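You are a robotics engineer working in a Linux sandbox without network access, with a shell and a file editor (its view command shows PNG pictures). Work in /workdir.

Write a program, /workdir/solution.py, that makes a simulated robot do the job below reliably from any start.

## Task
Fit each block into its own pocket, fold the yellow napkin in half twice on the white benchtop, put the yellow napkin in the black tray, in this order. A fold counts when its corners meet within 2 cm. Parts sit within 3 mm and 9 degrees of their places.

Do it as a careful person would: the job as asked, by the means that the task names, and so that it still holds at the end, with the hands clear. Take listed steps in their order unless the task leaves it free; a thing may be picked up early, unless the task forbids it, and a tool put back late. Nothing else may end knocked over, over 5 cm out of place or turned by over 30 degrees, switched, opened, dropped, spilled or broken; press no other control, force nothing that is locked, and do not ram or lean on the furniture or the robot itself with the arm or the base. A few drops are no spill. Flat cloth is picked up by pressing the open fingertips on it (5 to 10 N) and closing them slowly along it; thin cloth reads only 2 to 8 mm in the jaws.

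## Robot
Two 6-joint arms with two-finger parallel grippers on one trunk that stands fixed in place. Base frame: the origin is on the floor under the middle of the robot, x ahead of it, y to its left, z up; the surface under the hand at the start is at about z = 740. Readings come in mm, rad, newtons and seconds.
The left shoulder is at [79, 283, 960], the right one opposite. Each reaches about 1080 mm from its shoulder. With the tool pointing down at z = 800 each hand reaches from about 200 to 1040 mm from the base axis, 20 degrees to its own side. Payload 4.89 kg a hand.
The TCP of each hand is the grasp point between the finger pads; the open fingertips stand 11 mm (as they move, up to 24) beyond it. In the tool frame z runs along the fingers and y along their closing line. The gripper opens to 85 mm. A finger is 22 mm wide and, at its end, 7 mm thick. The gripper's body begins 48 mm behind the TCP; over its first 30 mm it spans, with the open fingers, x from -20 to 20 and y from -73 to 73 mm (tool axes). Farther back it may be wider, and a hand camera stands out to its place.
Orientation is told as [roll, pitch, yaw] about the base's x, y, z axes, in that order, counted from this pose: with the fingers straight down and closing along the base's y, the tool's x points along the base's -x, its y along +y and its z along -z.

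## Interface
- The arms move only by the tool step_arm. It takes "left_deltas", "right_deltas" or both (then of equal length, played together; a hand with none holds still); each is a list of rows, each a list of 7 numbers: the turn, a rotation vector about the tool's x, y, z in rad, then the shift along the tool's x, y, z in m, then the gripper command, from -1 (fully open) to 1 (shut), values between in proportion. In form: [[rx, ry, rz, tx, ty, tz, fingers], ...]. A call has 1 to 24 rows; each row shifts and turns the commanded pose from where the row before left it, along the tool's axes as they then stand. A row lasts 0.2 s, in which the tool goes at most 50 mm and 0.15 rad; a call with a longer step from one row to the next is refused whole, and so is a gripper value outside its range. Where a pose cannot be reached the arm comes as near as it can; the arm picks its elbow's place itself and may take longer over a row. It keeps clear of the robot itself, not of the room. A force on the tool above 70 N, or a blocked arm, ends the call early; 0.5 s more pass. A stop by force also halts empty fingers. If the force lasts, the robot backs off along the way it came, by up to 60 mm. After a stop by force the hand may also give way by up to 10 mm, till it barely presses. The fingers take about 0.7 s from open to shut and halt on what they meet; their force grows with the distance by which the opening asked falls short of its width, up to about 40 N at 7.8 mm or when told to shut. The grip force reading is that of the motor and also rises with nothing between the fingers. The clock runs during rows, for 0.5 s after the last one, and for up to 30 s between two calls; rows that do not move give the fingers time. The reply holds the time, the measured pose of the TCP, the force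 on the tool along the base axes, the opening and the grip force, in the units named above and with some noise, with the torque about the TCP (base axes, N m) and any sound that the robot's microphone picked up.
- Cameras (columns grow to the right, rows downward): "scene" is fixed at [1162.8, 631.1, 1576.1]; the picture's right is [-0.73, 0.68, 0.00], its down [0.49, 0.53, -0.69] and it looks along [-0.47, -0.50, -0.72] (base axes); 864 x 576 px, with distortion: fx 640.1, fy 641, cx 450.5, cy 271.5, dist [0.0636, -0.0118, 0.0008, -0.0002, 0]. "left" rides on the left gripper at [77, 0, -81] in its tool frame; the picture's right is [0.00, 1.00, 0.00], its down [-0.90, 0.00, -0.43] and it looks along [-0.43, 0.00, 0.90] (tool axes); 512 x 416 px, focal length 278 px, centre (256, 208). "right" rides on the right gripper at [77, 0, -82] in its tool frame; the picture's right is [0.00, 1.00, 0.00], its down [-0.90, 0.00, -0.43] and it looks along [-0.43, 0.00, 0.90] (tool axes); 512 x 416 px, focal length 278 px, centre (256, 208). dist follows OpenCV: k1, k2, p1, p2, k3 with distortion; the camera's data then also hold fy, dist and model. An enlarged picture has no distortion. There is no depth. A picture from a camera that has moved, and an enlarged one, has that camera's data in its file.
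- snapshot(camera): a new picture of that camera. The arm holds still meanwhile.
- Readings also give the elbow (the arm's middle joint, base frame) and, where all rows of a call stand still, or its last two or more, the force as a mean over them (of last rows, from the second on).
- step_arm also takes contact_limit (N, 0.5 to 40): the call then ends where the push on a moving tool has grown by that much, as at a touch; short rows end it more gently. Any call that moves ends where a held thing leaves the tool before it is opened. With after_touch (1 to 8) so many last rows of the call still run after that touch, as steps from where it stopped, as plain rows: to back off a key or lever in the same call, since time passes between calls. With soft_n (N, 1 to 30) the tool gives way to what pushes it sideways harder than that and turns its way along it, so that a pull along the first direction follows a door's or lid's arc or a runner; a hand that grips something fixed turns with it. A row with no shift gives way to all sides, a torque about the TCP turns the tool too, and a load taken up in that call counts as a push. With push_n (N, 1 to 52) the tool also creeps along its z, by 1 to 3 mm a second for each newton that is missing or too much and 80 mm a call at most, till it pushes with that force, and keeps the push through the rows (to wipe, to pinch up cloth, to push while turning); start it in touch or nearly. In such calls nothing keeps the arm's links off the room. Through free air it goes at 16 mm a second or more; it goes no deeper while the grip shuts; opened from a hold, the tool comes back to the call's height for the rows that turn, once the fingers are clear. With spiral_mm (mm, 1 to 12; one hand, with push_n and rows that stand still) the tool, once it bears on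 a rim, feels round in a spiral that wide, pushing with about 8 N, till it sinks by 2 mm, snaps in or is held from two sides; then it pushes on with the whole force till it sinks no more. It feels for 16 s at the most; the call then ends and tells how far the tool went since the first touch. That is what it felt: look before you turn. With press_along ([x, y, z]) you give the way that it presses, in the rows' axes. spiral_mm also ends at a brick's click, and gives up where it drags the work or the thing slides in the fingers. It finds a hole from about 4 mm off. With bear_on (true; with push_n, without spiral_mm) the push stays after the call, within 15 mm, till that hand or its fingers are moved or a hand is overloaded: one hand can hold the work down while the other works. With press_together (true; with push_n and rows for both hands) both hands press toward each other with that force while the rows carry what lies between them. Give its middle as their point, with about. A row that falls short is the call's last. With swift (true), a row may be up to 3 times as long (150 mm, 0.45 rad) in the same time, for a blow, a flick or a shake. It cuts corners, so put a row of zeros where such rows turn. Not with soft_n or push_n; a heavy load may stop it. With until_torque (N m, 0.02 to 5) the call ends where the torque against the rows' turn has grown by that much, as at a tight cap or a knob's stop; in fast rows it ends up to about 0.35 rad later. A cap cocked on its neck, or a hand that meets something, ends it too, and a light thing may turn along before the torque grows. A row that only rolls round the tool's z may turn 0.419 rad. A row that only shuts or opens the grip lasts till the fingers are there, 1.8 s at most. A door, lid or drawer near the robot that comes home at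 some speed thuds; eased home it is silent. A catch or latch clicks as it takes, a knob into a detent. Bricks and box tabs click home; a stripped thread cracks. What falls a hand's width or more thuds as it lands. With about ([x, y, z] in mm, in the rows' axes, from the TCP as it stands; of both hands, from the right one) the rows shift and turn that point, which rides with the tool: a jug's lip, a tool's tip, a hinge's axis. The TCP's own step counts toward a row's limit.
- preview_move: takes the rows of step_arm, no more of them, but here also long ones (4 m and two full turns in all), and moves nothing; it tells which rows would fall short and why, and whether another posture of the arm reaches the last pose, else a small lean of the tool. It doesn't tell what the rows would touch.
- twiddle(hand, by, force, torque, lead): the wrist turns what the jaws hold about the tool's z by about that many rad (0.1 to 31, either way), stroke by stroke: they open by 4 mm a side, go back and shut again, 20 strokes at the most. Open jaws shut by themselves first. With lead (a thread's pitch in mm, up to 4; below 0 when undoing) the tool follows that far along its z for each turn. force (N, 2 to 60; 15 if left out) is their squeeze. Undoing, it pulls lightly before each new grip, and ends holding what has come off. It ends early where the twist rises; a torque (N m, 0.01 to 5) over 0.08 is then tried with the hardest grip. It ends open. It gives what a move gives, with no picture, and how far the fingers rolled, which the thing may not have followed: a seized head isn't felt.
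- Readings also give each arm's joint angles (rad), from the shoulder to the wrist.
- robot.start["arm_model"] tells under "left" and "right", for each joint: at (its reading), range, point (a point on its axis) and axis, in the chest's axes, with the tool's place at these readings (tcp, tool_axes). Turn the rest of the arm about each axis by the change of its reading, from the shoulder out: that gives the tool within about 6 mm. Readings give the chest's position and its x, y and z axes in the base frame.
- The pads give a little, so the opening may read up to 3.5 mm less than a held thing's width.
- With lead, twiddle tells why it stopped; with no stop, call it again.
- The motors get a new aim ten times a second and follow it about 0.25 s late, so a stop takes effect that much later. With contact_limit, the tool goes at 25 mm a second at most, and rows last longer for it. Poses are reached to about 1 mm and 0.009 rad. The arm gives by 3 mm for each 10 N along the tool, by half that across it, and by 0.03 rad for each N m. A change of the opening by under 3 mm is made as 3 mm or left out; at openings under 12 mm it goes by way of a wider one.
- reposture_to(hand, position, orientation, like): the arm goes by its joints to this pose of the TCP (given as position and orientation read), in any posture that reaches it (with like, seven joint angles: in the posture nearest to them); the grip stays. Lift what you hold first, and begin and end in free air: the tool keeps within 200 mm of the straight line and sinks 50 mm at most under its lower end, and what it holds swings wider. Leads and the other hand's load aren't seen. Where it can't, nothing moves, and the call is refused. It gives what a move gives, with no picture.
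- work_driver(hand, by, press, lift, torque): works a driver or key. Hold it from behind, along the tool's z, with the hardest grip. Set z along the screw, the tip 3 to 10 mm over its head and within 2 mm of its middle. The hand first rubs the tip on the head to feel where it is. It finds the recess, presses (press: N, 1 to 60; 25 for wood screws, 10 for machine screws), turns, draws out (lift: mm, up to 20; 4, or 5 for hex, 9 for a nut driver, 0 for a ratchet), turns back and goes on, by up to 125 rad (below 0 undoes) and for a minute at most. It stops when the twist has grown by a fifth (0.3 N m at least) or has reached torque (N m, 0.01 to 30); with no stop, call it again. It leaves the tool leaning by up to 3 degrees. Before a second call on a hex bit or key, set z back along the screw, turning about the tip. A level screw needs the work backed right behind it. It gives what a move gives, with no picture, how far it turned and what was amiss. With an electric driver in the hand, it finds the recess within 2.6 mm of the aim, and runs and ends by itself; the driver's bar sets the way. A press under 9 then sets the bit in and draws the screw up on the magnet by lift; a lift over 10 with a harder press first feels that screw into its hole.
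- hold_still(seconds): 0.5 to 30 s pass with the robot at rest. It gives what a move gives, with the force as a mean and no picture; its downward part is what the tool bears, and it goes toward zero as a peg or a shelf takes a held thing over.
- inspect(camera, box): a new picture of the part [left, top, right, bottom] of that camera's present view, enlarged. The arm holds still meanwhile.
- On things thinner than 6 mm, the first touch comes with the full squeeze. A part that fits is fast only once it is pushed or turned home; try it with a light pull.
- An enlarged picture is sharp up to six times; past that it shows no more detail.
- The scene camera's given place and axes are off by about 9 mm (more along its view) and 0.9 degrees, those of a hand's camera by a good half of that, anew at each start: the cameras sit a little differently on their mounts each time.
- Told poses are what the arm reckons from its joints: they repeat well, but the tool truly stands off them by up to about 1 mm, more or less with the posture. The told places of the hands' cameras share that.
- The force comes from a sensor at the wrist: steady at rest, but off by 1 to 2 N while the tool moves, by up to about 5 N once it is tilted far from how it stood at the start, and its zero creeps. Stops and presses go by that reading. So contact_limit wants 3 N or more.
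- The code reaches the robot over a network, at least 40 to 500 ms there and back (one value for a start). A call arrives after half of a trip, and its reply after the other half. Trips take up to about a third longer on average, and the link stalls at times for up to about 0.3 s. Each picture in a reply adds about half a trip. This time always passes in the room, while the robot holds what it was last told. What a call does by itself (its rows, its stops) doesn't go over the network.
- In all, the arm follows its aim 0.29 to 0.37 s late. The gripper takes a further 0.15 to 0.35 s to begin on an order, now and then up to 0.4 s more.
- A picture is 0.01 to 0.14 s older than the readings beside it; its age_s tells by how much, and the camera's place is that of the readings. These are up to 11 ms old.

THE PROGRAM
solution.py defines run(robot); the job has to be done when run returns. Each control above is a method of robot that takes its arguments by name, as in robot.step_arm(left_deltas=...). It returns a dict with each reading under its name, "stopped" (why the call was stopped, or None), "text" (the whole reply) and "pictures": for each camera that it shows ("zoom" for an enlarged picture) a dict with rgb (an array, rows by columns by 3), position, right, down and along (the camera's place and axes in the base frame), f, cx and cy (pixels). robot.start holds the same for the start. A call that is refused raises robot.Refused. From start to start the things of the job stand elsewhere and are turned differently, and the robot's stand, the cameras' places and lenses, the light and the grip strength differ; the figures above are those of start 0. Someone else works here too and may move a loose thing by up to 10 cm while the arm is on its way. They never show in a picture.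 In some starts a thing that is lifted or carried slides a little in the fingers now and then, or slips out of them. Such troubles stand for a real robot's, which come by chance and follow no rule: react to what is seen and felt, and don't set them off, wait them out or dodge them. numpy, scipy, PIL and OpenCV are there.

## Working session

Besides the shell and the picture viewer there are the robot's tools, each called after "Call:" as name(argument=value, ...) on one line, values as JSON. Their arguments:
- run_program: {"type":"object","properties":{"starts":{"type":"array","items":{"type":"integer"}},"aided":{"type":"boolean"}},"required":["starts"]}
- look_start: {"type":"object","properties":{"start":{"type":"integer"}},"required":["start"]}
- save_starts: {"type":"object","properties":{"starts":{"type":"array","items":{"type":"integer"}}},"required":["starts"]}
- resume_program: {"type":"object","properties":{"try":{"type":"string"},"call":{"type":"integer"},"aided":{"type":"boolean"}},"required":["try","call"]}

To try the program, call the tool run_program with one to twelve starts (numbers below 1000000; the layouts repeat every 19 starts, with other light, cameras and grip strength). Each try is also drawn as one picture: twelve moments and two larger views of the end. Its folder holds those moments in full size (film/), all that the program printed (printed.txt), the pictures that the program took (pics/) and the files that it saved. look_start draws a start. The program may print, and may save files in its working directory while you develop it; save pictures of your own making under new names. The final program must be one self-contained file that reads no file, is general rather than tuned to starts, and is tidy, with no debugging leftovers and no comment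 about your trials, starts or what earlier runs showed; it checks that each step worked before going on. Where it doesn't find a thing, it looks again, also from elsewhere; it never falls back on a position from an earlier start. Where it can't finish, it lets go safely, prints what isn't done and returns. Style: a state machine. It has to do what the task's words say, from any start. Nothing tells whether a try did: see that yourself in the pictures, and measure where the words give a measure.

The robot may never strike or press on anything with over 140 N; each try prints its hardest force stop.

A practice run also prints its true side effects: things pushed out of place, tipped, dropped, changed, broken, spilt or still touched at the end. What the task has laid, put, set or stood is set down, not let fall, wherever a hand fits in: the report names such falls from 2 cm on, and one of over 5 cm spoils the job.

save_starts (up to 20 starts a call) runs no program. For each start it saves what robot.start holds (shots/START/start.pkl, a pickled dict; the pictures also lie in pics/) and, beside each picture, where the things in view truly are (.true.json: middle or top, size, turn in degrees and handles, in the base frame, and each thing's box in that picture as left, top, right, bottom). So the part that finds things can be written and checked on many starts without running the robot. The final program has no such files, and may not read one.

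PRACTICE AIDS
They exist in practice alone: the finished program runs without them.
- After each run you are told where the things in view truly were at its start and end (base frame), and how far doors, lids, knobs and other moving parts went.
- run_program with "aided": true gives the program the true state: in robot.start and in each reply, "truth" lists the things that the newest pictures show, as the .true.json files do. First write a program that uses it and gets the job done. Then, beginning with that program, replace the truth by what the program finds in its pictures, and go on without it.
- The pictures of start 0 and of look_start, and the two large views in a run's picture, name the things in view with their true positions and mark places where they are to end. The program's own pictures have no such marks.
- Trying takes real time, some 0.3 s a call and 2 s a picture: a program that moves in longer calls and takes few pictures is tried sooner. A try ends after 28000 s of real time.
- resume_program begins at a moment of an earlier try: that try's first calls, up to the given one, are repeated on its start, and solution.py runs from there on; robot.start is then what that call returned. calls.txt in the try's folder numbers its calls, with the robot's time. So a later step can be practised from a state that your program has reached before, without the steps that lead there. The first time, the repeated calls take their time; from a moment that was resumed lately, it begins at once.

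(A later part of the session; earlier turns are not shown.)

```bash
cd /workdir && wc -l src/p*.py && cat src/p9_job.py
```

```text
   507 src/p1_core.py
    78 src/p2_parts.py
   346 src/p3_sight.py
   103 src/p4_grips.py
   346 src/p5_napkin_sight.py
   218 src/p6_survey.py
   184 src/p7_blocks.py
   610 src/p8_napkin.py
   325 src/p9_job.py
  2717 total
# ---------------------------------------------------------------- the job

class State(Enum):
    SURVEY = auto()
    FIND_BLOCKS = auto()
    CHOOSE_BLOCK = auto()
    TAKE_BLOCK = auto()
    FIT_BLOCK = auto()
    STAGE_BLOCK = auto()
    LOOK_AT_NAPKIN = auto()
    MAKE_ROOM = auto()
    SHAKE_OUT = auto()
    SPREAD = auto()
    SMOOTH = auto()
    IRON = auto()
    FOLD_ONCE = auto()
    CHECK_HALF = auto()
    TURN_HALF = auto()
    FOLD_TWICE = auto()
    CHECK_QUARTER = auto()
    SLIDE_TO_EDGE = auto()
    STOW = auto()
    PAT_DOWN = auto()
    CHECK_TRAY = auto()
    DONE = auto()


VISITS_ALLOWED = {
    State.SURVEY: 3, State.FIND_BLOCKS: 16, State.CHOOSE_BLOCK: 45, State.TAKE_BLOCK: 45, State.FIT_BLOCK: 25,
    State.STAGE_BLOCK: 12, State.LOOK_AT_NAPKIN: 160, State.MAKE_ROOM: 8, State.SHAKE_OUT: 12, State.SPREAD: 45,
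    State.SMOOTH: 90, State.IRON: 18, State.FOLD_ONCE: 14, State.CHECK_HALF: 30, State.TURN_HALF: 20,
    State.FOLD_TWICE: 20, State.CHECK_QUARTER: 30, State.SLIDE_TO_EDGE: 12, State.STOW: 12, State.PAT_DOWN: 12,
    State.CHECK_TRAY: 12,
}
AFTER_TROUBLE = {state: fresh_look for fresh_look, states in (
    (State.SURVEY, ()),
    (State.FIND_BLOCKS, (State.CHOOSE_BLOCK, State.TAKE_BLOCK, State.FIT_BLOCK, State.STAGE_BLOCK)),
    (State.LOOK_AT_NAPKIN, (State.MAKE_ROOM, State.SHAKE_OUT, State.SPREAD, State.SMOOTH, State.IRON, State.FOLD_ONCE)),
    (State.CHECK_HALF, (State.TURN_HALF, State.FOLD_TWICE)),
    (State.CHECK_QUARTER, (State.SLIDE_TO_EDGE, State.STOW)),
    (State.CHECK_TRAY, (State.PAT_DOWN,)),
) for state in (fresh_look, *states)}


class Job:
    """The state machine. Each state's method gives the next state, or raises Trouble."""

    def __init__(self, robot):
        self.rig = Rig(robot)
        self.scene = Scene(self.rig)
        self.block_hand = BlockHand(self.rig, self.scene)
        self.napkin_hands = NapkinHands(self.rig, self.scene)
        self.random = np.random.default_rng(0)
        self.napkin_hint = self.sheet = self.hems_way = self.pleat = self.ledge = self.tray_home = None
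        self.loose_corners = None
        self.poor_spreads = self.turn_overs = 0
        self.tugs, self.flap_ways, self.tucks = [], [], []
        self.stowed = False
        self.visits = dict.fromkeys(State, 0)

    def run(self, state=State.SURVEY):
        while state is not State.DONE:
            self.visits[state] += 1
            if self.visits[state] > VISITS_ALLOWED[state]:
                break
            try:
                state = getattr(self, state.name.lower())()
            except Trouble as trouble:
                print(f"{state.name}: {trouble}")
                self.free_hands()
                state = AFTER_TROUBLE[state]
        self.free_hands(for_good=True)
        self.report(state)

    def report(self, state):
        undone = [f"the {shape.name} block is not in its pocket" for shape in SHAPES if shape not in self.scene.seated]
        if not self.stowed:
            undone.append("the napkin is not in the tray, folded twice")
        print(f"Gave up at {state.name}: {'; '.join(undone)}." if undone else "Done.")

    def free_hands(self, for_good=False):
        """Set down whatever is held, and lift the hands clear."""
        hand = self.block_hand
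        try:
            if hand.hold is not None and hand.arm.opening > 8:
                hand.set_aside()
            hand.hold = None
            self.napkin_hands.put_down()
            if for_good:
                for arm in self.rig.arms:
                    self.rig.park(arm)
        except Trouble as trouble:
            print(f"letting go: {trouble}")

    def survey(self):
        scene = self.scene
        self.rig.park(self.rig.right)
        scene.find_board()
        scene.calibrate()
        scene.find_front()
        scene.find_napkin()
        if scene.tray is None:
            scene.find_tray()
        return State.FIND_BLOCKS

    def find_blocks(self):
        scene = self.scene
        self.rig.left.order = FULL_OPENING
        scene.loose = {}
        scene.check_pockets()
        if len(scene.seated) == len(SHAPES):
            return State.DONE if self.stowed else State.LOOK_AT_NAPKIN
        scene.find_blocks()
        return State.CHOOSE_BLOCK

    def choose_block(self):
        if not self.scene.loose:
            return State.FIND_BLOCKS
        self.block_hand.plan()
        return State.TAKE_BLOCK

    def take_block(self):
        hand = self.block_hand
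        if hand.take():
            return State.FIT_BLOCK if hand.for_pocket else State.STAGE_BLOCK
        self.scene.refind(hand.shape)
        return State.CHOOSE_BLOCK if hand.shape in self.scene.loose else State.FIND_BLOCKS

    def fit_block(self):
        hand = self.block_hand
        if not hand.fit():
            raise Trouble(f"the {hand.shape.name} block will not go into its pocket")
        return State.CHOOSE_BLOCK if hand.check_seated() else State.FIND_BLOCKS

    def stage_block(self):
        self.block_hand.set_down(self.block_hand.grip.goal)
        return State.CHOOSE_BLOCK

    def see_napkin(self, layers=1):
        self.rig.left.order = FULL_OPENING
        self.rig.park(self.rig.right)
        hint, self.napkin_hint = self.napkin_hint, None
        self.sheet = Sheet(self.scene.find_napkin(hint, layers))
        return self.sheet

    def look_at_napkin(self):
        sheet = self.see_napkin()
        if self.napkin_hands.lane()[1] < 8 and self.tray_home is None:
            return State.MAKE_ROOM
        open_share = sheet.cloth.area / NAPKIN_SIDE ** 2
        yielding = open_share > min(0.745 + 0.028 * len(self.tugs), 0.86)
        if yielding if self.tugs else sheet.nearly_flat():
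            return State.SMOOTH
        self.poor_spreads = self.poor_spreads + 1 if open_share < 0.6 else 0
        return State.SHAKE_OUT if self.poor_spreads > 4 else State.SPREAD

    def make_room(self):
        self.tray_home = self.scene.tray.p[1]
        self.napkin_hands.shift_tray(-min(42.0, 2 * (16 - self.napkin_hands.lane()[1])))
        return State.LOOK_AT_NAPKIN

    def shake_out(self):
        cloth, hands = self.scene.napkin, self.napkin_hands
        spots = sorted(pinch_spots(self.scene), key=lambda spot: -spot.cornered - spot.worth - self.random.random())
        inner = [spot.place + 10 * unit(cloth.middle - spot.place) for spot in spots]
        if self.hems_way is not None:
            inner.sort(key=lambda place: -place @ (self.hems_way - left_of(self.hems_way)))
        self.napkin_hint, self.poor_spreads, self.hems_way, self.tugs = hands.lane()[0], 0, None, []
        hands.shake_out(inner + [cloth.middle])
        return State.LOOK_AT_NAPKIN

    def spread(self):
        scene, hands = self.scene, self.napkin_hands
        doubt = min(4 + 2 * self.visits[State.SPREAD], 25)
        tucks, self.tucks = self.tucks, []
        pairs = spreading_pairs(scene, tucks or hands.let_go_at.values(), self.random, doubt)
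        plan = hands.plan_spread(pairs, turn_over=bool(tucks))
        if plan is None:
            return State.SHAKE_OUT
        self.napkin_hint, self.hems_way, self.tugs, self.flap_ways = hands.lane()[0], None, [], []
        hands.spread(*plan)
        self.pleat = np.mean(list(hands.let_go_at.values()), 0)
        return State.LOOK_AT_NAPKIN

    def smooth(self):
        """Draw out the pleats that the spreading has left, and then square the weave.
        A flap doesn't yield to that: it takes a new spreading."""
        hands, pleat = self.napkin_hands, self.sheet.middle if self.pleat is None else self.pleat
        edges, diagonals = self.sheet.slacks()
        for last in self.tugs[-1:]:
            same = min(edges + diagonals, key=lambda slack: length(slack.ends.mean(0) - last.ends.mean(0))
                       - 200 * abs(slack.way @ last.way))
            if last.amount > 14 and same.amount > 0.8 * last.amount:
                self.flap_ways.append(last.way)
        edge, diagonal = (max(slacks, key=lambda slack: slack.amount) for slacks in (edges, diagonals))
        due = [slack for slack in edges if slack.amount >= 8 + len(self.tugs)]
        if not due and diagonal.amount < 4 + len(self.tugs) / 2:
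            return State.IRON
        due = [slack for slack in due or [diagonal] if all(abs(slack.way @ way) < 0.9 for way in self.flap_ways)]
        if not due or len(self.tugs) >= 8:
            return State.IRON if edge.amount < 16 and diagonal.amount < 9 else State.SPREAD
        slack = max(due, key=lambda slack: slack.amount)
        by = min(slack.amount + 6, 105)
        self.tugs.append(slack)
        plan = hands.plan_tug(sorted(slack.ends, key=lambda end: -length(end - pleat)), by)
        if not plan:
            return State.SPREAD
        hands.tug(*plan, by)
        return State.LOOK_AT_NAPKIN

    def iron(self):
        """Brush out dog-ears and press the corners flat. A dog-ear that stays is tucked under,
        so the napkin is turned over."""
        ears = self.sheet.dog_ears()
        for corner, out in ears:
            self.napkin_hands.iron(corner, out, press=False)
        if ears and self.see_napkin().dog_ears() and self.turn_overs < 4:
            self.tucks = [corner for corner, _ in self.sheet.dog_ears()]
            self.turn_overs += 1
            return State.SPREAD
        for corner, out in self.sheet.tips():
            self.napkin_hands.iron(corner, out)
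        self.see_napkin()
        return State.FOLD_ONCE

    def fold_once(self):
        sheet, hands, plans = self.sheet, self.napkin_hands, []
        for side, on_top in product(range(4), (True, False)):
            weave = sheet.open_from(side)
            if weave:
                ends = sheet.fold_ends(weave)
                grasp = hands.plan_fold(*(ends[::-1] if on_top else ends))
                if grasp:
                    lack = weave.lacks[:, int(not on_top)].max()
                    cost = grasp.cost + 0.2 * abs(wrap(grasp.line - ACROSS)) + 0.05 * lack
                    plans.append((cost, grasp))
        if not plans:
            return State.SPREAD
        self.napkin_hint, self.hems_way = hands.halving_stations(0)[-1].middle - (NAPKIN_SIDE / 5, 0), towards(np.pi)
        hands.fold(min(plans, key=lambda plan: plan[0])[1])
        return State.CHECK_HALF

    def see_folded(self, layers):
        """See the folded napkin; gives the side at which its hems lie on each other."""
        side = self.see_napkin(layers).side_facing(self.hems_way)
        self.hems_way = self.sheet.outward(side)
        return side

    def check_half(self):
        hems = self.see_folded(2)
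        patience = self.visits[State.FOLD_ONCE] // 3
        sized = self.sheet.measures(HALF_LENGTH, QUARTER_SIDE + 1, (11 + patience, 7 + patience), hems)
        neat = sized and self.sheet.misfit < 11
        return State.TURN_HALF if neat and self.sheet.mismatch(hems) < 11 + 2 * patience else State.SPREAD

    def bring_to_ledge(self, inland, depth):
        """Slide the folded napkin till it overhangs a ledge, with the edge that now faces some way as its far end."""
        hands = self.napkin_hands
        self.ledge = hands.find_ledge(self.sheet.middle[1], depth)
        self.rig.park(self.rig.left)
        self.napkin_hint = self.ledge.carry((depth / 2, 0, 0))
        angle = hands.slide_to(self.ledge, self.sheet.end(inland), depth)
        self.hems_way = turn(angle)[:2, :2] @ self.hems_way

    def far_end(self, inland, depth):
        """The frame of the folded napkin's far end if its near end overhangs the ledge as it should, or else None."""
        far = self.sheet.end(inland)
        near = self.ledge.local(far.carry((-depth, 0, 0)))
        return far if abs(near[0] + OVERHANGS[depth]) < 5 and abs(wrap(far.yaw - self.ledge.yaw)) < 0.1 else None

    def turn_half(self):
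        self.bring_to_ledge(-left_of(self.hems_way), HALF_LENGTH)
        return State.FOLD_TWICE

    def fold_twice(self):
        hems = self.see_folded(2)
        if not self.sheet.measures(HALF_LENGTH - 15, QUARTER_SIDE, (25, 15), hems):
            return State.SPREAD
        far = self.far_end(-left_of(self.hems_way), HALF_LENGTH)
        if far is None:
            return State.TURN_HALF
        self.rig.park(self.rig.left)
        self.napkin_hint = far.carry((-QUARTER_SIDE / 2, 0, 0))
        self.napkin_hands.fold_over(self.ledge, far)
        return State.CHECK_QUARTER

    def check_quarter(self):
        self.see_folded(4)
        tolerance = 9 + self.visits[State.FOLD_ONCE] // 3
        neat = self.sheet.measures(QUARTER_SIDE, QUARTER_SIDE, tolerance) and self.sheet.misfit < tolerance + 2
        return State.SLIDE_TO_EDGE if neat and self.sheet.cloth.furrows() < 40 else State.SHAKE_OUT

    def slide_to_edge(self):
        self.bring_to_ledge(-self.hems_way, QUARTER_SIDE)
        if self.tray_home is not None:
            self.napkin_hands.shift_tray(self.tray_home - self.scene.tray.p[1])
            self.tray_home = None
        return State.STOW

    def stow(self):
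        self.see_folded(4)
        far = self.far_end(-self.hems_way, QUARTER_SIDE)
        if far is None:
            return State.SLIDE_TO_EDGE
        self.rig.park(self.rig.left)
        self.loose_corners = self.napkin_hands.stow(self.ledge, far)
        self.napkin_hint = self.scene.tray.p[:2]
        return State.PAT_DOWN

    def pat_down(self):
        corner, out = min(self.see_napkin(4).tips(), key=lambda tip: length(tip[0] - self.loose_corners))
        self.rig.park(self.rig.left)
        self.napkin_hands.iron(corner, out, TRAY_FLOOR + 5)
        return State.CHECK_TRAY

    def check_tray(self):
        cloth = self.see_napkin(4).cloth
        beyond = outside_by(TRAY_OUTLINE, self.scene.tray.local(at_height(cloth.outline, BENCH_Z))[:, :2]).max()
        sized = self.sheet.measures(QUARTER_SIDE + 3, QUARTER_SIDE + 3, 18, skew=0.2)
        self.stowed = beyond < 5 and sized and cloth.furrows() < 60
        return State.FIND_BLOCKS if self.stowed else State.SHAKE_OUT


def run(robot):
    Job(robot).run()
```

```bash
cd /workdir && cat src/p8_napkin.py
```

```text
# ---------------------------------------------------------------- handling the napkin

SPREAD_OPENING = 38.0
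FOLD_OPENING = 50.0
SLIDE_OPENING = 76.0
SLIDE_LAG = 1.03
PINCH_INSET = 18.0
HEM_INSET = 36.0
PINCH_FORCE = 7.0
FOLD_FORCE = 12.0
HALF_LENGTH = 333.0
QUARTER_SIDE = 164.0
OVERHANGS = {HALF_LENGTH: 24.0, QUARTER_SIDE: 26.0}
EDGE_PITCHES = (0.85, 0.75, 0.62)
FINGER_HALF = 11.0
FRONT_MARGIN = 22.0
TOWARD_CORNER = 47.0
ACROSS = -np.pi / 2
AWAY, TOWARD = 1, -1
FOLD_LEANS = (0.0, 0.15, 0.3, 0.4)
ANY_LEAN = (0.0, 0.2, -0.2, 0.38, -0.38, 0.52, -0.55)

Spot = namedtuple("Spot", "index place cornered worth")
Pair = namedtuple("Pair", "merit first second whole")
Hold = namedtuple("Hold", "yaw pitch")
Station = namedtuple("Station", "middle line span height tilt", defaults=(0.0,))
Grasp = namedtuple("Grasp", "cost places line holds opening")


def tips_at(place, height, yaw, pitch, opening=0.0):
    """The pose with the fingertips' lower edge at a height over a place on the bench."""
    tip = at_height(place, BENCH_Z + height + FINGER_HALF * abs(np.sin(pitch)))
    return tool_pose(tip, yaw, pitch).backed(tip_reach(opening))


def pitched(origin, run, height, pitch, twist, opening=0.0):
    """The pose of a hand that points down and along a frame's x, one finger over the other,
    with its lower pad's end at a run and a height."""
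    axes = turn(0, -pitch) @ turn(np.pi / 2 + twist) @ FINGERS_DOWN
    tip = np.array([run, 0, height]) + opening / 2 * np.array([np.cos(pitch), 0, np.sin(pitch)])
    return origin @ Frame(tip, axes).backed(tip_reach(opening))


def scooping(ledge, pitch, twist):
    """The opening and the poses with which the lower finger goes under cloth that droops over a ledge and lifts it."""
    depth = min(34, FULL_OPENING * np.sin(pitch) - 17)
    opening = min(FULL_OPENING, (depth + 22) / np.sin(pitch))
    deepest = -5 - 12 * (EDGE_PITCHES[0] - pitch), -depth
    path = (-45, 90), (-38, 10 - depth), (-26, -depth), deepest, (-9, -12), (-2, 10)
    return opening, [pitched(ledge, run, height, pitch, twist, opening) for run, height in path]


def station_at(left, right, height=0.0):
    return Station((left + right)[:2] / 2, heading(right - left), float(length((right - left)[:2])), height)


def lift_to(here, start):
    """Stations that lift cloth straight up and take it to the one from which it is laid down."""
    height, turning = min(start.height, 215), wrap(start.line - here.line)
    return [Station(here.middle + (start.middle - here.middle) * t, here.line + turning * t, here.span,
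                    height + (start.height - height) * min(1, 2 * t)) for t in (0, 0.25, 0.5, 0.75, 1)]


def tip_of(arm):
    return arm.pose.backed(-tip_reach(arm.opening)).p


def pinch_spots(scene):
    """Places just inside the outline that are worth a pinch: the ends of hems and other points that stick out."""
    cloth = scene.napkin
    outline, count = cloth.outline, len(cloth.outline)
    inner = cloth.plan.places[cloth.depth >= PINCH_INSET]
    marks = [(int(length(outline - hem.points[end]).argmin()), cornered, 1.0)
             for hem in cloth.hems for end, cornered in zip((0, -1), hem.cornered)]
    bend = cloth.bends(10)
    peaks = np.flatnonzero((bend > 0.55) & (bend == ndimage.maximum_filter1d(bend, 15, mode="wrap")))
    marks += [(int(k), False, 0.5) for k in peaks]
    marks += [(k, False, -0.5) for k in range(0, count, 6)]
    spots = []
    for index, cornered, worth in sorted(marks, key=lambda mark: (-mark[1], -mark[2])):
        if all(min((index - s.index) % count, (s.index - index) % count) > 8 for s in spots):
            spots.append(Spot(index, inner[length(inner - outline[index]).argmin()], cornered, worth))
    return [spot for spot in spots if scene.inland(spot.place) > 16]


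def spreading_pairs(scene, rumpled, random, doubt):
    """Pairs of places to take the napkin by, with their merits: best are those far apart along one hem,
    and away from the rumpled places at which it was last held. The cloth lies to the left of the line
    from the first place to the second."""
    cloth = scene.napkin
    count = len(cloth.outline)
    on_hem = np.zeros(count, bool)
    for hem in cloth.hems:
        on_hem[length(cloth.outline[:, None] - hem.points).argmin(0)] = True
    spots, pairs = pinch_spots(scene), []
    luck = {spot.index: doubt * random.standard_normal() - 60 * any(length(spot.place - p) < 60 for p in rumpled)
            for spot in spots}
    for a in spots:
        for b in spots:
            arc = np.arange(a.index, a.index + (b.index - a.index) % count) % count
            chord = length(cloth.outline[a.index] - cloth.outline[b.index])
            if length(a.place - b.place) > 95 and len(arc) * OUTLINE_STEP < 1.35 * NAPKIN_SIDE:
                straight = chord / (len(arc) * OUTLINE_STEP)
                merit = min(chord, NAPKIN_SIDE) * (0.3 + 0.7 * on_hem[arc].mean()) * straight ** 1.5
                merit += 25 * (a.worth + b.worth) + 35 * (a.cornered + b.cornered) - 3 * max(0, chord - NAPKIN_SIDE - 5)
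                whole = chord > 0.85 * NAPKIN_SIDE and straight > 0.9 and on_hem[arc].mean() > 0.5
                pairs.append(Pair(merit + luck[a.index] + luck[b.index], a.place, b.place, whole))
    return pairs


class NapkinHands:
    """The hands at work on the napkin. A station tells where they are: the middle between their
    fingertips, the heading of the line from the left one to the right one, their distance and height,
    and their tilt about that line."""

    def __init__(self, rig, scene):
        self.rig, self.scene = rig, scene
        self.holds = {}
        self.let_go_at = {}

    # Planning

    def room_at(self, places, half, yaw=0.0):
        """The room between the things on the bench and a rectangle of cloth at each of some places."""
        offsets = (places[:, None] - self.scene.obstacles()[:, :2]) @ turn(yaw)[:2, :2]
        return (np.abs(offsets) - half).max(2).min(1)

    def lane(self):
        """The middle of the clearest square of bench at its front edge, and the room round a napkin there."""
        x = self.scene.front + FRONT_MARGIN + NAPKIN_SIDE / 2
        places = np.array([(x, y) for y in np.arange(-300, 120, 2.0)])
        room = self.room_at(places, NAPKIN_SIDE / 2)
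        best = (np.minimum(room, 30) - 0.04 * np.abs(places[:, 1])).argmax()
        return places[best], room[best]

    def turning_leg(self, near, yaw, angle):
        """Two places between which the halved napkin has room to be turned by an angle. It is drawn on
        meanwhile, or else the end that trails would kink."""
        x, aside, y = np.array(list(product((160, 175, 190), (0, 30, 60), np.arange(-300, 160, 5.0)))).T
        first, last = np.c_[0 * x + 108, y - aside] + (self.scene.front, 0), np.c_[x + self.scene.front, y]
        room = np.min([self.room_at(first + share * (last - first), (HALF_LENGTH / 2, QUARTER_SIDE / 2),
                                    yaw + share * angle) for share in np.linspace(0, 1, 7)], 0)
        best = (np.minimum(room, 8) + 0.3 * x + 0.06 * aside - 0.02 * np.abs(first[:, 1] - near[1])).argmax()
        return first[best], last[best]

    def poses(self, station, holds=None, leaning=True):
        poses = {}
        along = towards(station.line)
        for arm, hold in (holds or self.holds).items():
            place = station.middle - arm.side * along * station.span / 2
            pose = tips_at(place, station.height, station.line + hold.yaw, hold.pitch)
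            tip = pose.backed(-tip_reach(0)).p
            pose = Frame(tip, spin(station.tilt * at_height(along, 0))) @ pose.shifted(-tip)
            poses[arm] = arm.leaning_out(pose, tip) if leaning else pose
        return poses

    def hold_options(self, arm, place, line, stations, opening, swings, leans):
        """The holds that a hand can take at a place and keep through some stations, with their costs and
        poses. A swing turns the closing line from square to the hands' line; a lean tips the hand outward."""
        obstacles = self.scene.obstacles()
        options = []
        for swing, flip, lean in product(swings, (0, 1), leans):
            hold = Hold(((arm is self.rig.right) + flip) * np.pi + swing, lean if flip else -lean)
            pose = tips_at(place, 0, line + hold.yaw, hold.pitch, opening)
            if not arm.reaches(pose, pose.raised(70)) or hand_room(pose.raised(5), opening, obstacles, True) < 4:
                continue
            later = [self.poses(station, {arm: hold})[arm] for station in stations]
            wound = [arm.angles(p)[0] - arm.angles(pose)[0] - wrap(s.line - line) for p, s in zip(later, stations)]
            if arm.reaches(*later) and np.abs(wound).max() < 1.5 and hand_room(later[-1].raised(5), 25, obstacles) > 2:
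                strain = length(rotvec_of(later[-1].R.T @ self.poses(stations[-1], {arm: hold}, False)[arm].R))
                cost = abs(lean - leans[0]) + 0.6 * abs(swing) + 0.1 * flip + 3 * strain
                options.append((cost, hold, [pose] + later))
        return options

    def plan_grasp(self, places, stations, opening, swings, leans):
        """The easiest way for the two hands to pinch two places and go through some stations, or None."""
        left, right = self.rig.arms
        line = heading(places[right] - places[left])
        if abs(wrap(line - ACROSS)) > 2.0:
            return None
        if stations[0].height > 100:
            stations = lift_to(station_at(places[left], places[right]), stations[0])[:3] + stations
        options = [self.hold_options(arm, places[arm], line, stations, opening, swings, leans) for arm in (left, right)]
        pairs = sorted(((a[0] + b[0] + 0.2 * (a[1].pitch != b[1].pitch), a, b) for a, b in product(*options)),
                       key=lambda pair: pair[0])
        for cost, a, b in pairs[:400]:
            if all(self.rig.arm_gap({left: p, right: q}) > 14 for p, q in zip(a[2], b[2])):
                return Grasp(cost, places, line, {left: a[1], right: b[1]}, opening)
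        return None

    def trail(self, end, drop, way, run_up=105):
        """Stations that lay hanging cloth down behind the hands. Going away from the robot they draw it
        up over the bench's front edge, so that its lower hem cannot tuck under; coming toward the robot
        they have a run-up for that."""
        front, x = self.scene.front, end.middle[0]
        if way == AWAY:
            path = [(front - 45, drop + 45, 0), (front - 45, drop - 45, 0.7),
                    (front + 0.2 * drop, 0.85 * (drop - 45), 0.7), (front + 0.6 * drop, 0.4 * drop, 0.7)]
        else:
            back = x + drop + run_up - 50
            path = [(back, drop + 45, 0), (back, drop + 10, 0), (x + drop - 60, drop - 60, 0)]
        path += [(x - way * 45, 40, 1), (x - way * 12, end.height + 10, 1)] if end.height < 30 else []
        path += [(x, end.height, 1)]
        return [end._replace(middle=np.array([x, end.middle[1]]), height=height, tilt=end.tilt * share)
                for x, height, share in path]

    # Taking hold and letting go

    def together(self):
        """The holding hands, in groups that can press in one call."""
        return [[arm for arm, hold in self.holds.items() if hold.pitch == pitch]
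                for pitch in {hold.pitch for hold in self.holds.values()}]

    def touch_down(self, poses):
        """Lower the fingertips on to the cloth."""
        for _ in range(3):
            touched = self.rig.move({arm: [pose.raised(-8)] for arm, pose in poses.items()}, step=5, contact_limit=4)
            height = max(arm.pose.p[2] - pose.p[2] for arm, pose in poses.items())
            if height < 12 or max(arm.force[2] for arm in poses) > 3:
                break
        if not touched or height > 18:
            raise Trouble(f"the fingertips came to rest {height:.0f} mm over the bench")

    def approach(self, grasp):
        """Bring the hands over the places of a grasp; gives their poses on the bench."""
        rig = self.rig
        poses = {arm: tips_at(grasp.places[arm], 0, grasp.line + hold.yaw, hold.pitch, grasp.opening)
                 for arm, hold in grasp.holds.items()}
        for arm in poses:
            arm.order = grasp.opening
        if len(poses) == 2:
            rig.travel_both({arm: pose.raised(70) for arm, pose in poses.items()})
        else:
            rig.travel(*next((arm, pose.raised(70)) for arm, pose in poses.items()))
        rig.go({arm: [pose.raised(35)] for arm, pose in poses.items()}, step=20, rest=2)
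        self.holds = dict(grasp.holds)
        return poses

    def press(self, poses, force):
        """Press the fingertips on the cloth, and roll each hand till its two fingers bear alike.
        Gives the options that keep the press."""
        free = {arm: arm.torque[0] for arm in poses}
        self.touch_down(poses)
        options = dict(push_n=force, press_along=straight_down(next(iter(poses.values()))))
        self.rig.play({arm: [arm.still()] * 3 for arm in poses}, **options)
        rolls = dict.fromkeys(poses, 0.0)
        for _ in range(8):
            rows = {}
            for arm in poses:
                bias = (arm.torque[0] - free[arm]) / (force * (arm.opening + 7) / 2000)
                momentum = rolls[arm] if bias * np.sign(rolls[arm]) > 0.8 else 0
                rolls[arm] = 0.008 * bias + momentum if abs(bias) > 0.35 else 0
                tip = Frame(tip_of(arm), spin(rolls[arm] * arm.pose.R[:, 0]))
                rows[arm] = [arm.row(arm.pose, tip @ arm.pose.shifted(-tip.p)), arm.still(), arm.still()]
            if not any(rolls.values()):
                break
            self.rig.play(rows, **options)
        return options

    def close_along(self, arms, pressing):
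        """Shut the fingers slowly while they press, going on where a finger's sticking and slipping ends the call."""
        for _ in range(4):
            rows = {arm: [] for arm in arms}
            for order, arm in product((*np.arange(max(arm.opening for arm in arms) - 1, 12.4, -6.25), 0, 0), arms):
                arm.order = min(order, arm.opening)
                rows[arm].append(arm.still())
            if not self.rig.play(rows, **pressing):
                break

    def pinch(self, grasp, force):
        """Press the open fingertips on the cloth and close them slowly along it."""
        poses = self.approach(grasp)
        for arms in self.together():
            self.close_along(arms, self.press({arm: poses[arm] for arm in arms}, force))
        self.check_held()

    def edge_hold(self, ledge, pitches=EDGE_PITCHES):
        """The pitch and the twist with which the right hand can get under cloth at a ledge, or None."""
        arm = self.rig.right
        twists = sorted((0, np.pi), key=lambda twist: abs(arm.posture(pitched(ledge, 0, 0, 0, twist)).twist))
        for pitch, twist in product(pitches, twists):
            arm.order, poses = scooping(ledge, pitch, twist)
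            if self.rig.allows(arm, self.rig.crossing(arm, poses[0]) + poses[1:]):
< truncated lines 284-366 >
...an be between the hands. Unless the napkin is to be turned over, a whole hem should trail
        on the side on which it lay, or else it ends up curled over."""
        left, right = self.rig.arms
        lane, _ = self.lane()
        choices = []
        for pair, way, kept in product(pairs, (AWAY, TOWARD), (True, False)):
            ends = np.array([pair.first, pair.second])
            inset = HEM_INSET if pair.whole and kept else PINCH_INSET
            along = unit(pair.second - pair.first)
            ends += (inset - PINCH_INSET) * left_of(along) + 5 * np.array([along, -along])
            places = dict(zip((right, left) if (way == AWAY) == kept else (left, right), ends))
            merit = pair.merit + 20 * (way == AWAY) + kept * (-300 if turn_over else 60 if pair.whole else 10)
            run_ups = ((0, 105), (25, 40)) if way == TOWARD else ((0, 105),)
            choices += [(merit - cost, places, inset, way, run_up, pair.whole) for cost, run_up in run_ups]
        for _, places, inset, way, run_up, whole in sorted(choices, key=lambda choice: -choice[0])[:300]:
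            middle = lane + (way * (NAPKIN_SIDE / 2 - inset - 9) - 9, 0)
            end = Station(middle, ACROSS, NAPKIN_SIDE - 2 * PINCH_INSET, inset + 10)
            stations = self.trail(end, NAPKIN_SIDE - inset, way, run_up)
            narrow = max(length(places[left] - places[right]), 170)
            first = stations[0]
            checked = [first._replace(span=narrow), first, end._replace(span=narrow), end._replace(height=5)]
            grasp = self.plan_grasp(places, checked, SPREAD_OPENING, (0, 0.4, -0.4, 0.8, -0.8), ANY_LEAN)
            if grasp:
                return grasp, stations, way, NAPKIN_SIDE + (-32 if whole else 10)
        return None

    def spread(self, grasp, stations, way, most):
        """Take the napkin by two places, draw it taut between them, and trail it on to the bench."""
        self.pinch(grasp, PINCH_FORCE)
        here = self.station()
        over_bench = stations[0]._replace(middle=np.maximum(stations[0].middle, (self.scene.front + 90, -np.inf)))
        self.hang(here._replace(span=here.span - 10), over_bench)
        span = min(self.draw_taut(over_bench, most) - 8, stations[0].span + 4)
        stations = [station._replace(span=span) for station in stations]
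        self.carry(stations)
        self.lay_hem(stations[-1], way)

    def plan_tug(self, ends, by):
        """A grasp with which one hand holds the cloth down at one of two places while the other draws
        the other place away from it, the last one if there is room; and that other hand. Or None."""
        plans = []
        for backward, puller, reach in product((0, 1), self.rig.arms, (1.0, 0.6)):
            anchor, place = ends[::-1] if backward else ends
            way = unit(place - anchor)
            end = place + by * way
            cramped = min(self.scene.inland(end), self.room_at(end[None], 0)[0]) < 20
            places = {puller: place, self.rig.other(puller): place + max(reach * length(place - anchor), 150) * -way}
            left, right = (places[arm] + (arm is puller) * by * way for arm in self.rig.arms)
            stations = [station_at(left, right, 99), station_at(left, right)]
            grasp = self.plan_grasp(places, stations, 0.0, (0, 0.8, -0.8, 1.57, -1.57), ANY_LEAN)
            if grasp:
                cost = grasp.cost + abs(grasp.holds[puller].pitch) + 3 * (1 - reach) + 2 * backward + 5 * cramped
                plans.append((cost, grasp, puller))
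        return min(plans, key=lambda plan: plan[0])[1:] if plans else None

    def tug(self, grasp, puller, by):
        """Smooth the cloth between the two hands' shut fingers."""
        rig, holder = self.rig, self.rig.other(puller)
        way = at_height(unit(grasp.places[puller] - grasp.places[holder]), 0)
        poses = self.approach(grasp)
        self.touch_down(poses)
        rig.play({holder: [holder.still()] * 3}, push_n=14, bear_on=True, press_along=straight_down(holder.pose))
        count = int(by / 6) + 2
        rows = [puller.still()] * 3 + [puller.row(puller.pose, puller.pose.shifted(way * by / count))] * count
        rig.play({puller: rows + [puller.still()]}, push_n=9, press_along=straight_down(puller.pose))
        self.withdraw(25 * UP)

    def iron(self, corner, out, level=0.0, press=True):
        """Brush a corner of the cloth outward with the shut fingertips, and press its tip flat."""
        rig, obstacles = self.rig, self.scene.obstacles()
        tip = at_height(corner - 4 * out, BENCH_Z + level)
        choices = [(arm, arm.leaning_out(tips_at(tip, level, heading(out) + quarters * np.pi / 2, 0), tip))
                   for arm, quarters in product(rig.arms, (1, -1))]
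        choices = [(arm, pose) for arm, pose in choices
                   if arm.reaches(pose, pose.raised(70)) and hand_room(pose.raised(5), 0, obstacles, True) > 3]
        if choices:
            arm, pose = min(choices, key=lambda choice: choice[1].lean + 0.1 * abs(choice[0].posture(choice[1]).twist)
                            + length(choice[0].base - tip) / 1000)
            inside, arm.order = pose.shifted(at_height(-30 * out, 0)), 0
            rig.travel(arm, inside.raised(70))
            self.holds = {arm: Hold(0.0, 0.0)}
            rig.go({arm: [inside.raised(25), inside.raised(6), pose.raised(6)]}, step=(20, 8, 6))
            if press:
                self.touch_down({arm: pose})
                rig.play({arm: [arm.still()] * 4}, push_n=12, press_along=straight_down(arm.pose))
            self.withdraw(20 * UP)

    def halving_stations(self, span):
        """Stations that lay the hanging halves down with their hems near the bench's front edge."""
        drop = (NAPKIN_SIDE - FOLD_OPENING) / 2 + 5
        end = np.array([self.scene.front + FRONT_MARGIN + 12 + drop, self.lane()[0][1]])
        return self.trail(Station(end, ACROSS, span, 12, -0.45), drop, AWAY)

    def plan_fold(self, first, second):
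        """A grasp at the two ends of the first fold, for the left and the right hand, or None."""
        stations = self.halving_stations(length(first - second))
        places = dict(zip(self.rig.arms, (first, second)))
        return self.plan_grasp(places, [stations[0], stations[-1]], FOLD_OPENING, (0,), FOLD_LEANS)

    def fold(self, grasp):
        """Lift the napkin by the line of the fold so that its halves hang together, and trail it down."""
        self.pinch(grasp, FOLD_FORCE)
        here = self.station()
        start = self.halving_stations(here.span)[0]
        self.hang(here, start)
        self.carry(self.halving_stations(self.draw_taut(start, NAPKIN_SIDE - 22) - 4), step=15)
        self.rig.set_fingers({arm: 22 for arm in self.holds})
        self.withdraw(np.array([FOLD_OPENING / 2, 0, 6]))

    def slide(self, place, stops):
        """Press on the folded napkin at a place and slide it through some stops (x, y and the angle turned so far)."""
        arm, stops, angle = self.rig.right, np.array([(*place, 0), *stops]), stops[-1][2]
        grasp = Grasp(0.0, {arm: place}, np.copysign(np.pi / 2, angle) - angle, {arm: Hold(0.0, 0.0)}, SLIDE_OPENING)
        pressing = self.press(self.approach(grasp), 9)
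        poses = [arm.pose]
        for a, b in zip(stops, stops[1:]):
            count = int(max(length((b - a)[:2]) / 8, abs((b - a)[2]) / 0.09)) + 2
            poses += [Frame(arm.pose.p + at_height(SLIDE_LAG * (step[:2] - place), 0),
                            turn(SLIDE_LAG * step[2]) @ arm.pose.R) for step in np.linspace(a, b, count)[1:]]
        self.rig.play({arm: [arm.row(a, b) for a, b in zip(poses, poses[1:])] + [arm.still()]}, **pressing)
        self.withdraw(20 * UP)

    def find_ledge(self, y, depth):
        """A frame on the bench's edge, with its x pointing inland, at which a folded napkin of some depth can be taken:
        at the front, or, if the robot's stand leaves no room for that, at the side beyond the tray."""
        scene = self.scene
        if scene.side is None:
            middles = np.array([(scene.front + depth / 2, y + aside) for aside in (0, 40, -40, 80, -80, 120)])
            roomy = middles[self.room_at(middles, (depth / 2 + 15, NAPKIN_SIDE / 4)) > 15]
            for pitch, (_, y) in product(EDGE_PITCHES, roomy):
                ledge = Frame((scene.front, y, BENCH_Z))
                if self.edge_hold(ledge, (pitch,)):
                    return ledge
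            scene.find_side()
        return Frame((scene.tray.p[0] + BEHIND_TRAY, scene.side, BENCH_Z), turn(np.pi / 2))

    def slide_to(self, ledge, far, depth):
        """Slide a folded napkin of some depth, given the frame of its far end, till its near end overhangs
        a ledge; gives the angle turned."""
        place, goal = far.carry((-depth / 2, 0, 0))[:2], ledge.carry((depth / 2 - OVERHANGS[depth], 0, 0))[:2]
        angle, stops = wrap(ledge.yaw - far.yaw), []
        if depth == HALF_LENGTH and abs(angle) > 0.3:
            stops = [(*stop, turned) for stop, turned in zip(self.turning_leg(place, far.yaw, angle), (0, angle))]
        if ledge.yaw and goal[0] - place[0] > 50:
            past_tray = self.scene.tray.p[1] + TRAY_HALF + depth / 2 + 20
            stops += [(x, past_tray, angle) for x in (place[0], goal[0])]
        self.slide(place, stops + [(*goal, angle)])
        return angle

    def fold_over(self, ledge, far):
        """Take the halved napkin's overhanging end and roll it over on to the far end. A low start keeps the corners
        from flopping back, and a higher finish keeps the upper half from dragging the lower one along."""
        arm, near = self.rig.right, ledge.local(far.carry((-HALF_LENGTH, 0, 0)))
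        pitch, twist = self.take_edge(ledge @ Frame((0, near[1], 0)), least=1.0)
        path = [(-283, 35, min(pitch, 0.5)), (-263, 50, 0.1), (-228, 50, -0.3), (-178, 45, -0.45), (-123, 58, -0.45),
                (-78, 70, -0.45), (-42, 62, -0.45), (-18, 40, -0.45), (-2, 18, -0.45)]
        poses = [pitched(far, run + near[0] + 2, height, lean, twist) for run, height, lean in path]
        self.rig.go({arm: [arm.leaning_out(pose, pose.backed(-tip_reach(0)).p) for pose in poses]}, step=10, rest=1)
        self.check_held(least=1.0)
        self.let_edge_go(5 * far.R[:, 0])

    def stow(self, ledge, far):
        """Take all layers of the folded napkin at their overhanging hems, and trail it down in the tray.
        The grip is close to the loose corners so that they cannot flop, and the napkin hangs from it on a slant.
        Gives the place of those corners in the tray."""
        rig, arm, half = self.rig, self.rig.right, QUARTER_SIDE / 2
        grip = np.array([OVERHANGS[QUARTER_SIDE] - half, TOWARD_CORNER, 0])
        slant = (half, -half, 0) - grip
        here = ledge @ Frame((0, ledge.local(far.carry((-QUARTER_SIDE, TOWARD_CORNER, 0)))[1], 0))
        _, twist = self.take_edge(here, least=2.0)

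        def along_slant(origin, path):
            return [pitched(origin @ Frame(share * slant), 0, height, lean, twist) for share, height, lean in path]

        rig.go({arm: along_slant(here, [(0.06, 80, 0.55), (0.4, 245, 0.3)])}, step=12)
        for quarters in (0, 1, -1, 2):
            lined_up = self.scene.tray @ Frame((0, 0, 0), turn(ledge.yaw + quarters * np.pi / 2))
            poses = along_slant(lined_up @ Frame(grip),
                                [(1.03, 245, 0.3), (0.98, 205, 0.3), (0.66, 157, 0.45), (0.22, 62, 0.6), (0, 20, 0.6)])
            if rig.allows(arm, poses + [poses[-1].backed(30)]):
                rig.go({arm: poses[:2]}, step=20, rest=2)
                self.check_held(least=2.0)
                rig.go({arm: poses[2:]}, step=10, rest=1)
                self.let_edge_go()
                return lined_up.carry((-half, half, 0))[:2]
        raise Trouble("the right hand cannot lay the napkin in the tray")

    def shift_tray(self, by):
        """Draw the tray sideways with the shut fingers against the inside of its wall."""
        rig, arm, tray = self.rig, self.rig.right, self.scene.tray
        side = np.sign(by)
        start = tips_at(tray.p[:2] + (0, side * (TRAY_HALF - 32)), TRAY_FLOOR + 8, 0, 0)
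        arm.order = 0
        rig.travel(arm, start.raised(45))
        if rig.move({arm: [start]}, step=5, contact_limit=5):
            rig.go({arm: [arm.pose.raised(60)]})
            raise Trouble("the fingers met something over the tray")
        end = start.shifted((0, by + side * 19, 0))
        rig.go({arm: [end, end.shifted((0, -side * 10, 0)), end.shifted((0, -side * 10, 110))]}, step=(5, 10, 35))
        self.scene.tray = tray.shifted((0, by, 0))

    def lone_trail(self, arm):
        """Stations along a diagonal of the lane for cloth that hangs from one hand."""
        middle, half = self.lane()[0], np.array([130.0, arm.side * 130.0])
        path = (1, 470), (1, 430), (-0.6, 70), (-0.9, 40)
        return [Station(middle + share * half, ACROSS, 0, height) for share, height in path]

    def lay_from_one_hand(self, arm):
        """Let the napkin hang from one hand, and trail it on to the bench."""
        stations, tip = self.lone_trail(arm), tip_of(arm)
        self.carry([Station(tip[:2], ACROSS, 0, max(260, tip[2] - BENCH_Z))] + stations, step=25)
        self.lay_hem(stations[-1], TOWARD)

    def shake_out(self, places):
        """Lift the napkin by the first of some places that a hand can pinch, so that it falls open."""
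        for place, arm in product(places, self.rig.arms[::-1]):
            stations = self.lone_trail(arm)[::3]
            swings = 0, 0.8, -0.8, 1.57
            options = self.hold_options(arm, place, ACROSS, stations, SPREAD_OPENING, swings, ANY_LEAN[:5])
            if options:
                cost, hold, _ = min(options, key=lambda option: option[0])
                self.rig.park(self.rig.other(arm))
                self.pinch(Grasp(cost, {arm: place}, ACROSS, {arm: hold}, SPREAD_OPENING), PINCH_FORCE)
                self.lay_from_one_hand(arm)
                return
        raise Trouble("no place of the napkin can be pinched")

    def put_down(self):
        """Set down whatever cloth the hands still hold, and lift them."""
        rig = self.rig
        holding = [arm for arm in self.holds if 0.2 < arm.opening < 14]
        if holding and tip_of(holding[0])[2] > BENCH_Z + 60:
            arm, other = holding[0], rig.other(holding[0])
            if other in self.holds:
                rig.set_fingers({other: SPREAD_OPENING})
                rig.go({other: [other.pose.raised(40).shifted((0, other.side * 80, 0))]})
                rig.park(other)
            yaw, pitch, _ = tool_angles(arm.pose)
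            self.holds = {arm: Hold(yaw - ACROSS, pitch)}
            self.lay_from_one_hand(arm)
        elif self.holds:
            rig.set_fingers({arm: max(arm.opening, SPREAD_OPENING) for arm in self.holds})
            self.withdraw(0 * UP, back=35)
```

```bash
cd /workdir && sed -n 280,368p src/p8_napkin.py
```

```text
        twists = sorted((0, np.pi), key=lambda twist: abs(arm.posture(pitched(ledge, 0, 0, 0, twist)).twist))
        for pitch, twist in product(pitches, twists):
            arm.order, poses = scooping(ledge, pitch, twist)
            if self.rig.allows(arm, self.rig.crossing(arm, poses[0]) + poses[1:]):
                return pitch, twist
        return None

    def take_edge(self, ledge, least):
        """Take the cloth that overhangs a ledge by its faces, with the right hand; gives the hand's pitch and twist."""
        arm, hold = self.rig.right, self.edge_hold(ledge, EDGE_PITCHES + (0.5,))
        if hold is None:
            raise Trouble("the right hand cannot get under the folded napkin's edge")
        arm.order, poses = scooping(ledge, *hold)
        self.rig.travel(arm, poses[0])
        self.holds[arm] = Hold(0.0, hold[0])
        self.rig.go({arm: poses[1:]}, step=(25, 10, 8, 6, 6), rest=1)
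        orders = (*np.linspace(arm.order, 13, int(arm.order / 8)), 0)
        poses = [pitched(ledge, -2, 10, *hold, max(order, 4)) for order in orders]
        rows = []
        for arm.order, a, b in zip(orders[1:], poses, poses[1:]):
            rows.append(arm.row(a, b))
        self.rig.play({arm: rows + [arm.still()] * 2})
        self.check_held(least)
        return hold

    def let_edge_go(self, shift=0 * UP):
        self.rig.set_fingers({self.rig.right: 18})
        self.withdraw(shift, back=30)

    def check_held(self, least=-1.0):
        for arm in self.holds:
            if not least < arm.opening < 14:
                raise Trouble(f"the {arm.name} jaws read {arm.opening:.1f} mm, which is not a good pinch of cloth")

    def lay_hem(self, station, way):
        """Come down while backing off, which lays the hem beyond the pinch outward, and let go."""
        low = station._replace(middle=station.middle - (way * 28, 0), height=5)
        self.carry([low._replace(height=10), low], step=8)
        self.rig.set_fingers({arm: 24 for arm in self.holds})
        self.withdraw(28 * UP)

    def withdraw(self, shift, back=0.0):
        """Draw the hands away from the cloth, by a shift and back along their fingers, and lift them."""
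        clear = {arm: arm.pose.backed(back).shifted(shift) for arm in self.holds}
        paths = {arm: [pose, pose.raised(100 - shift[2])] for arm, pose in clear.items()}
        self.let_go_at = {arm: tip_of(arm)[:2] for arm in self.holds}
        self.holds = {}
        if self.rig.move(paths, step=(10, 35)):
            self.rig.go(paths, step=(10, 35))

    # Carrying

    def station(self):
        a, b = (tip_of(arm) for arm in self.rig.arms)
        return station_at(a, b, (a[2] + b[2]) / 2 - BENCH_Z)

    def paths(self, stations):
        poses = [self.poses(station) for station in stations]
        return {arm: [pose[arm] for pose in poses] for arm in self.holds}

    def carry(self, stations, step=20):
        self.rig.go(self.paths(stations), step)
        self.check_held()

    def hang(self, here, start):
        stations = lift_to(here, start)
        self.carry([here._replace(height=max(here.height, 0) + 20), stations[0]], step=(10, 20))
        self.carry(stations[1:], step=25)

    def draw_taut(self, station, most):
        """Move the hands apart, to some distance at the most, till the cloth pulls; gives their distance."""
        def pull():
            return (self.rig.left.force - self.rig.right.force)[:2] @ towards(station.line) / 2

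        slack = pull()
        for _ in range(3):
            stopped = self.rig.move(self.paths([station._replace(span=most)]), 5, contact_limit=3.5)
            self.check_held()
            if not stopped or pull() - slack > 1.0:
                break
        return self.station().span

    # The steps

    def plan_spread(self, pairs, turn_over):
        """The best grasp for spreading, its stations, the way in which they trail the cloth, and the most
        cloth that can be between the hands. Unless the napkin is to be turned over, a whole hem should trail
        on the side on which it lay, or else it ends up curled over."""
        left, right = self.rig.arms
```

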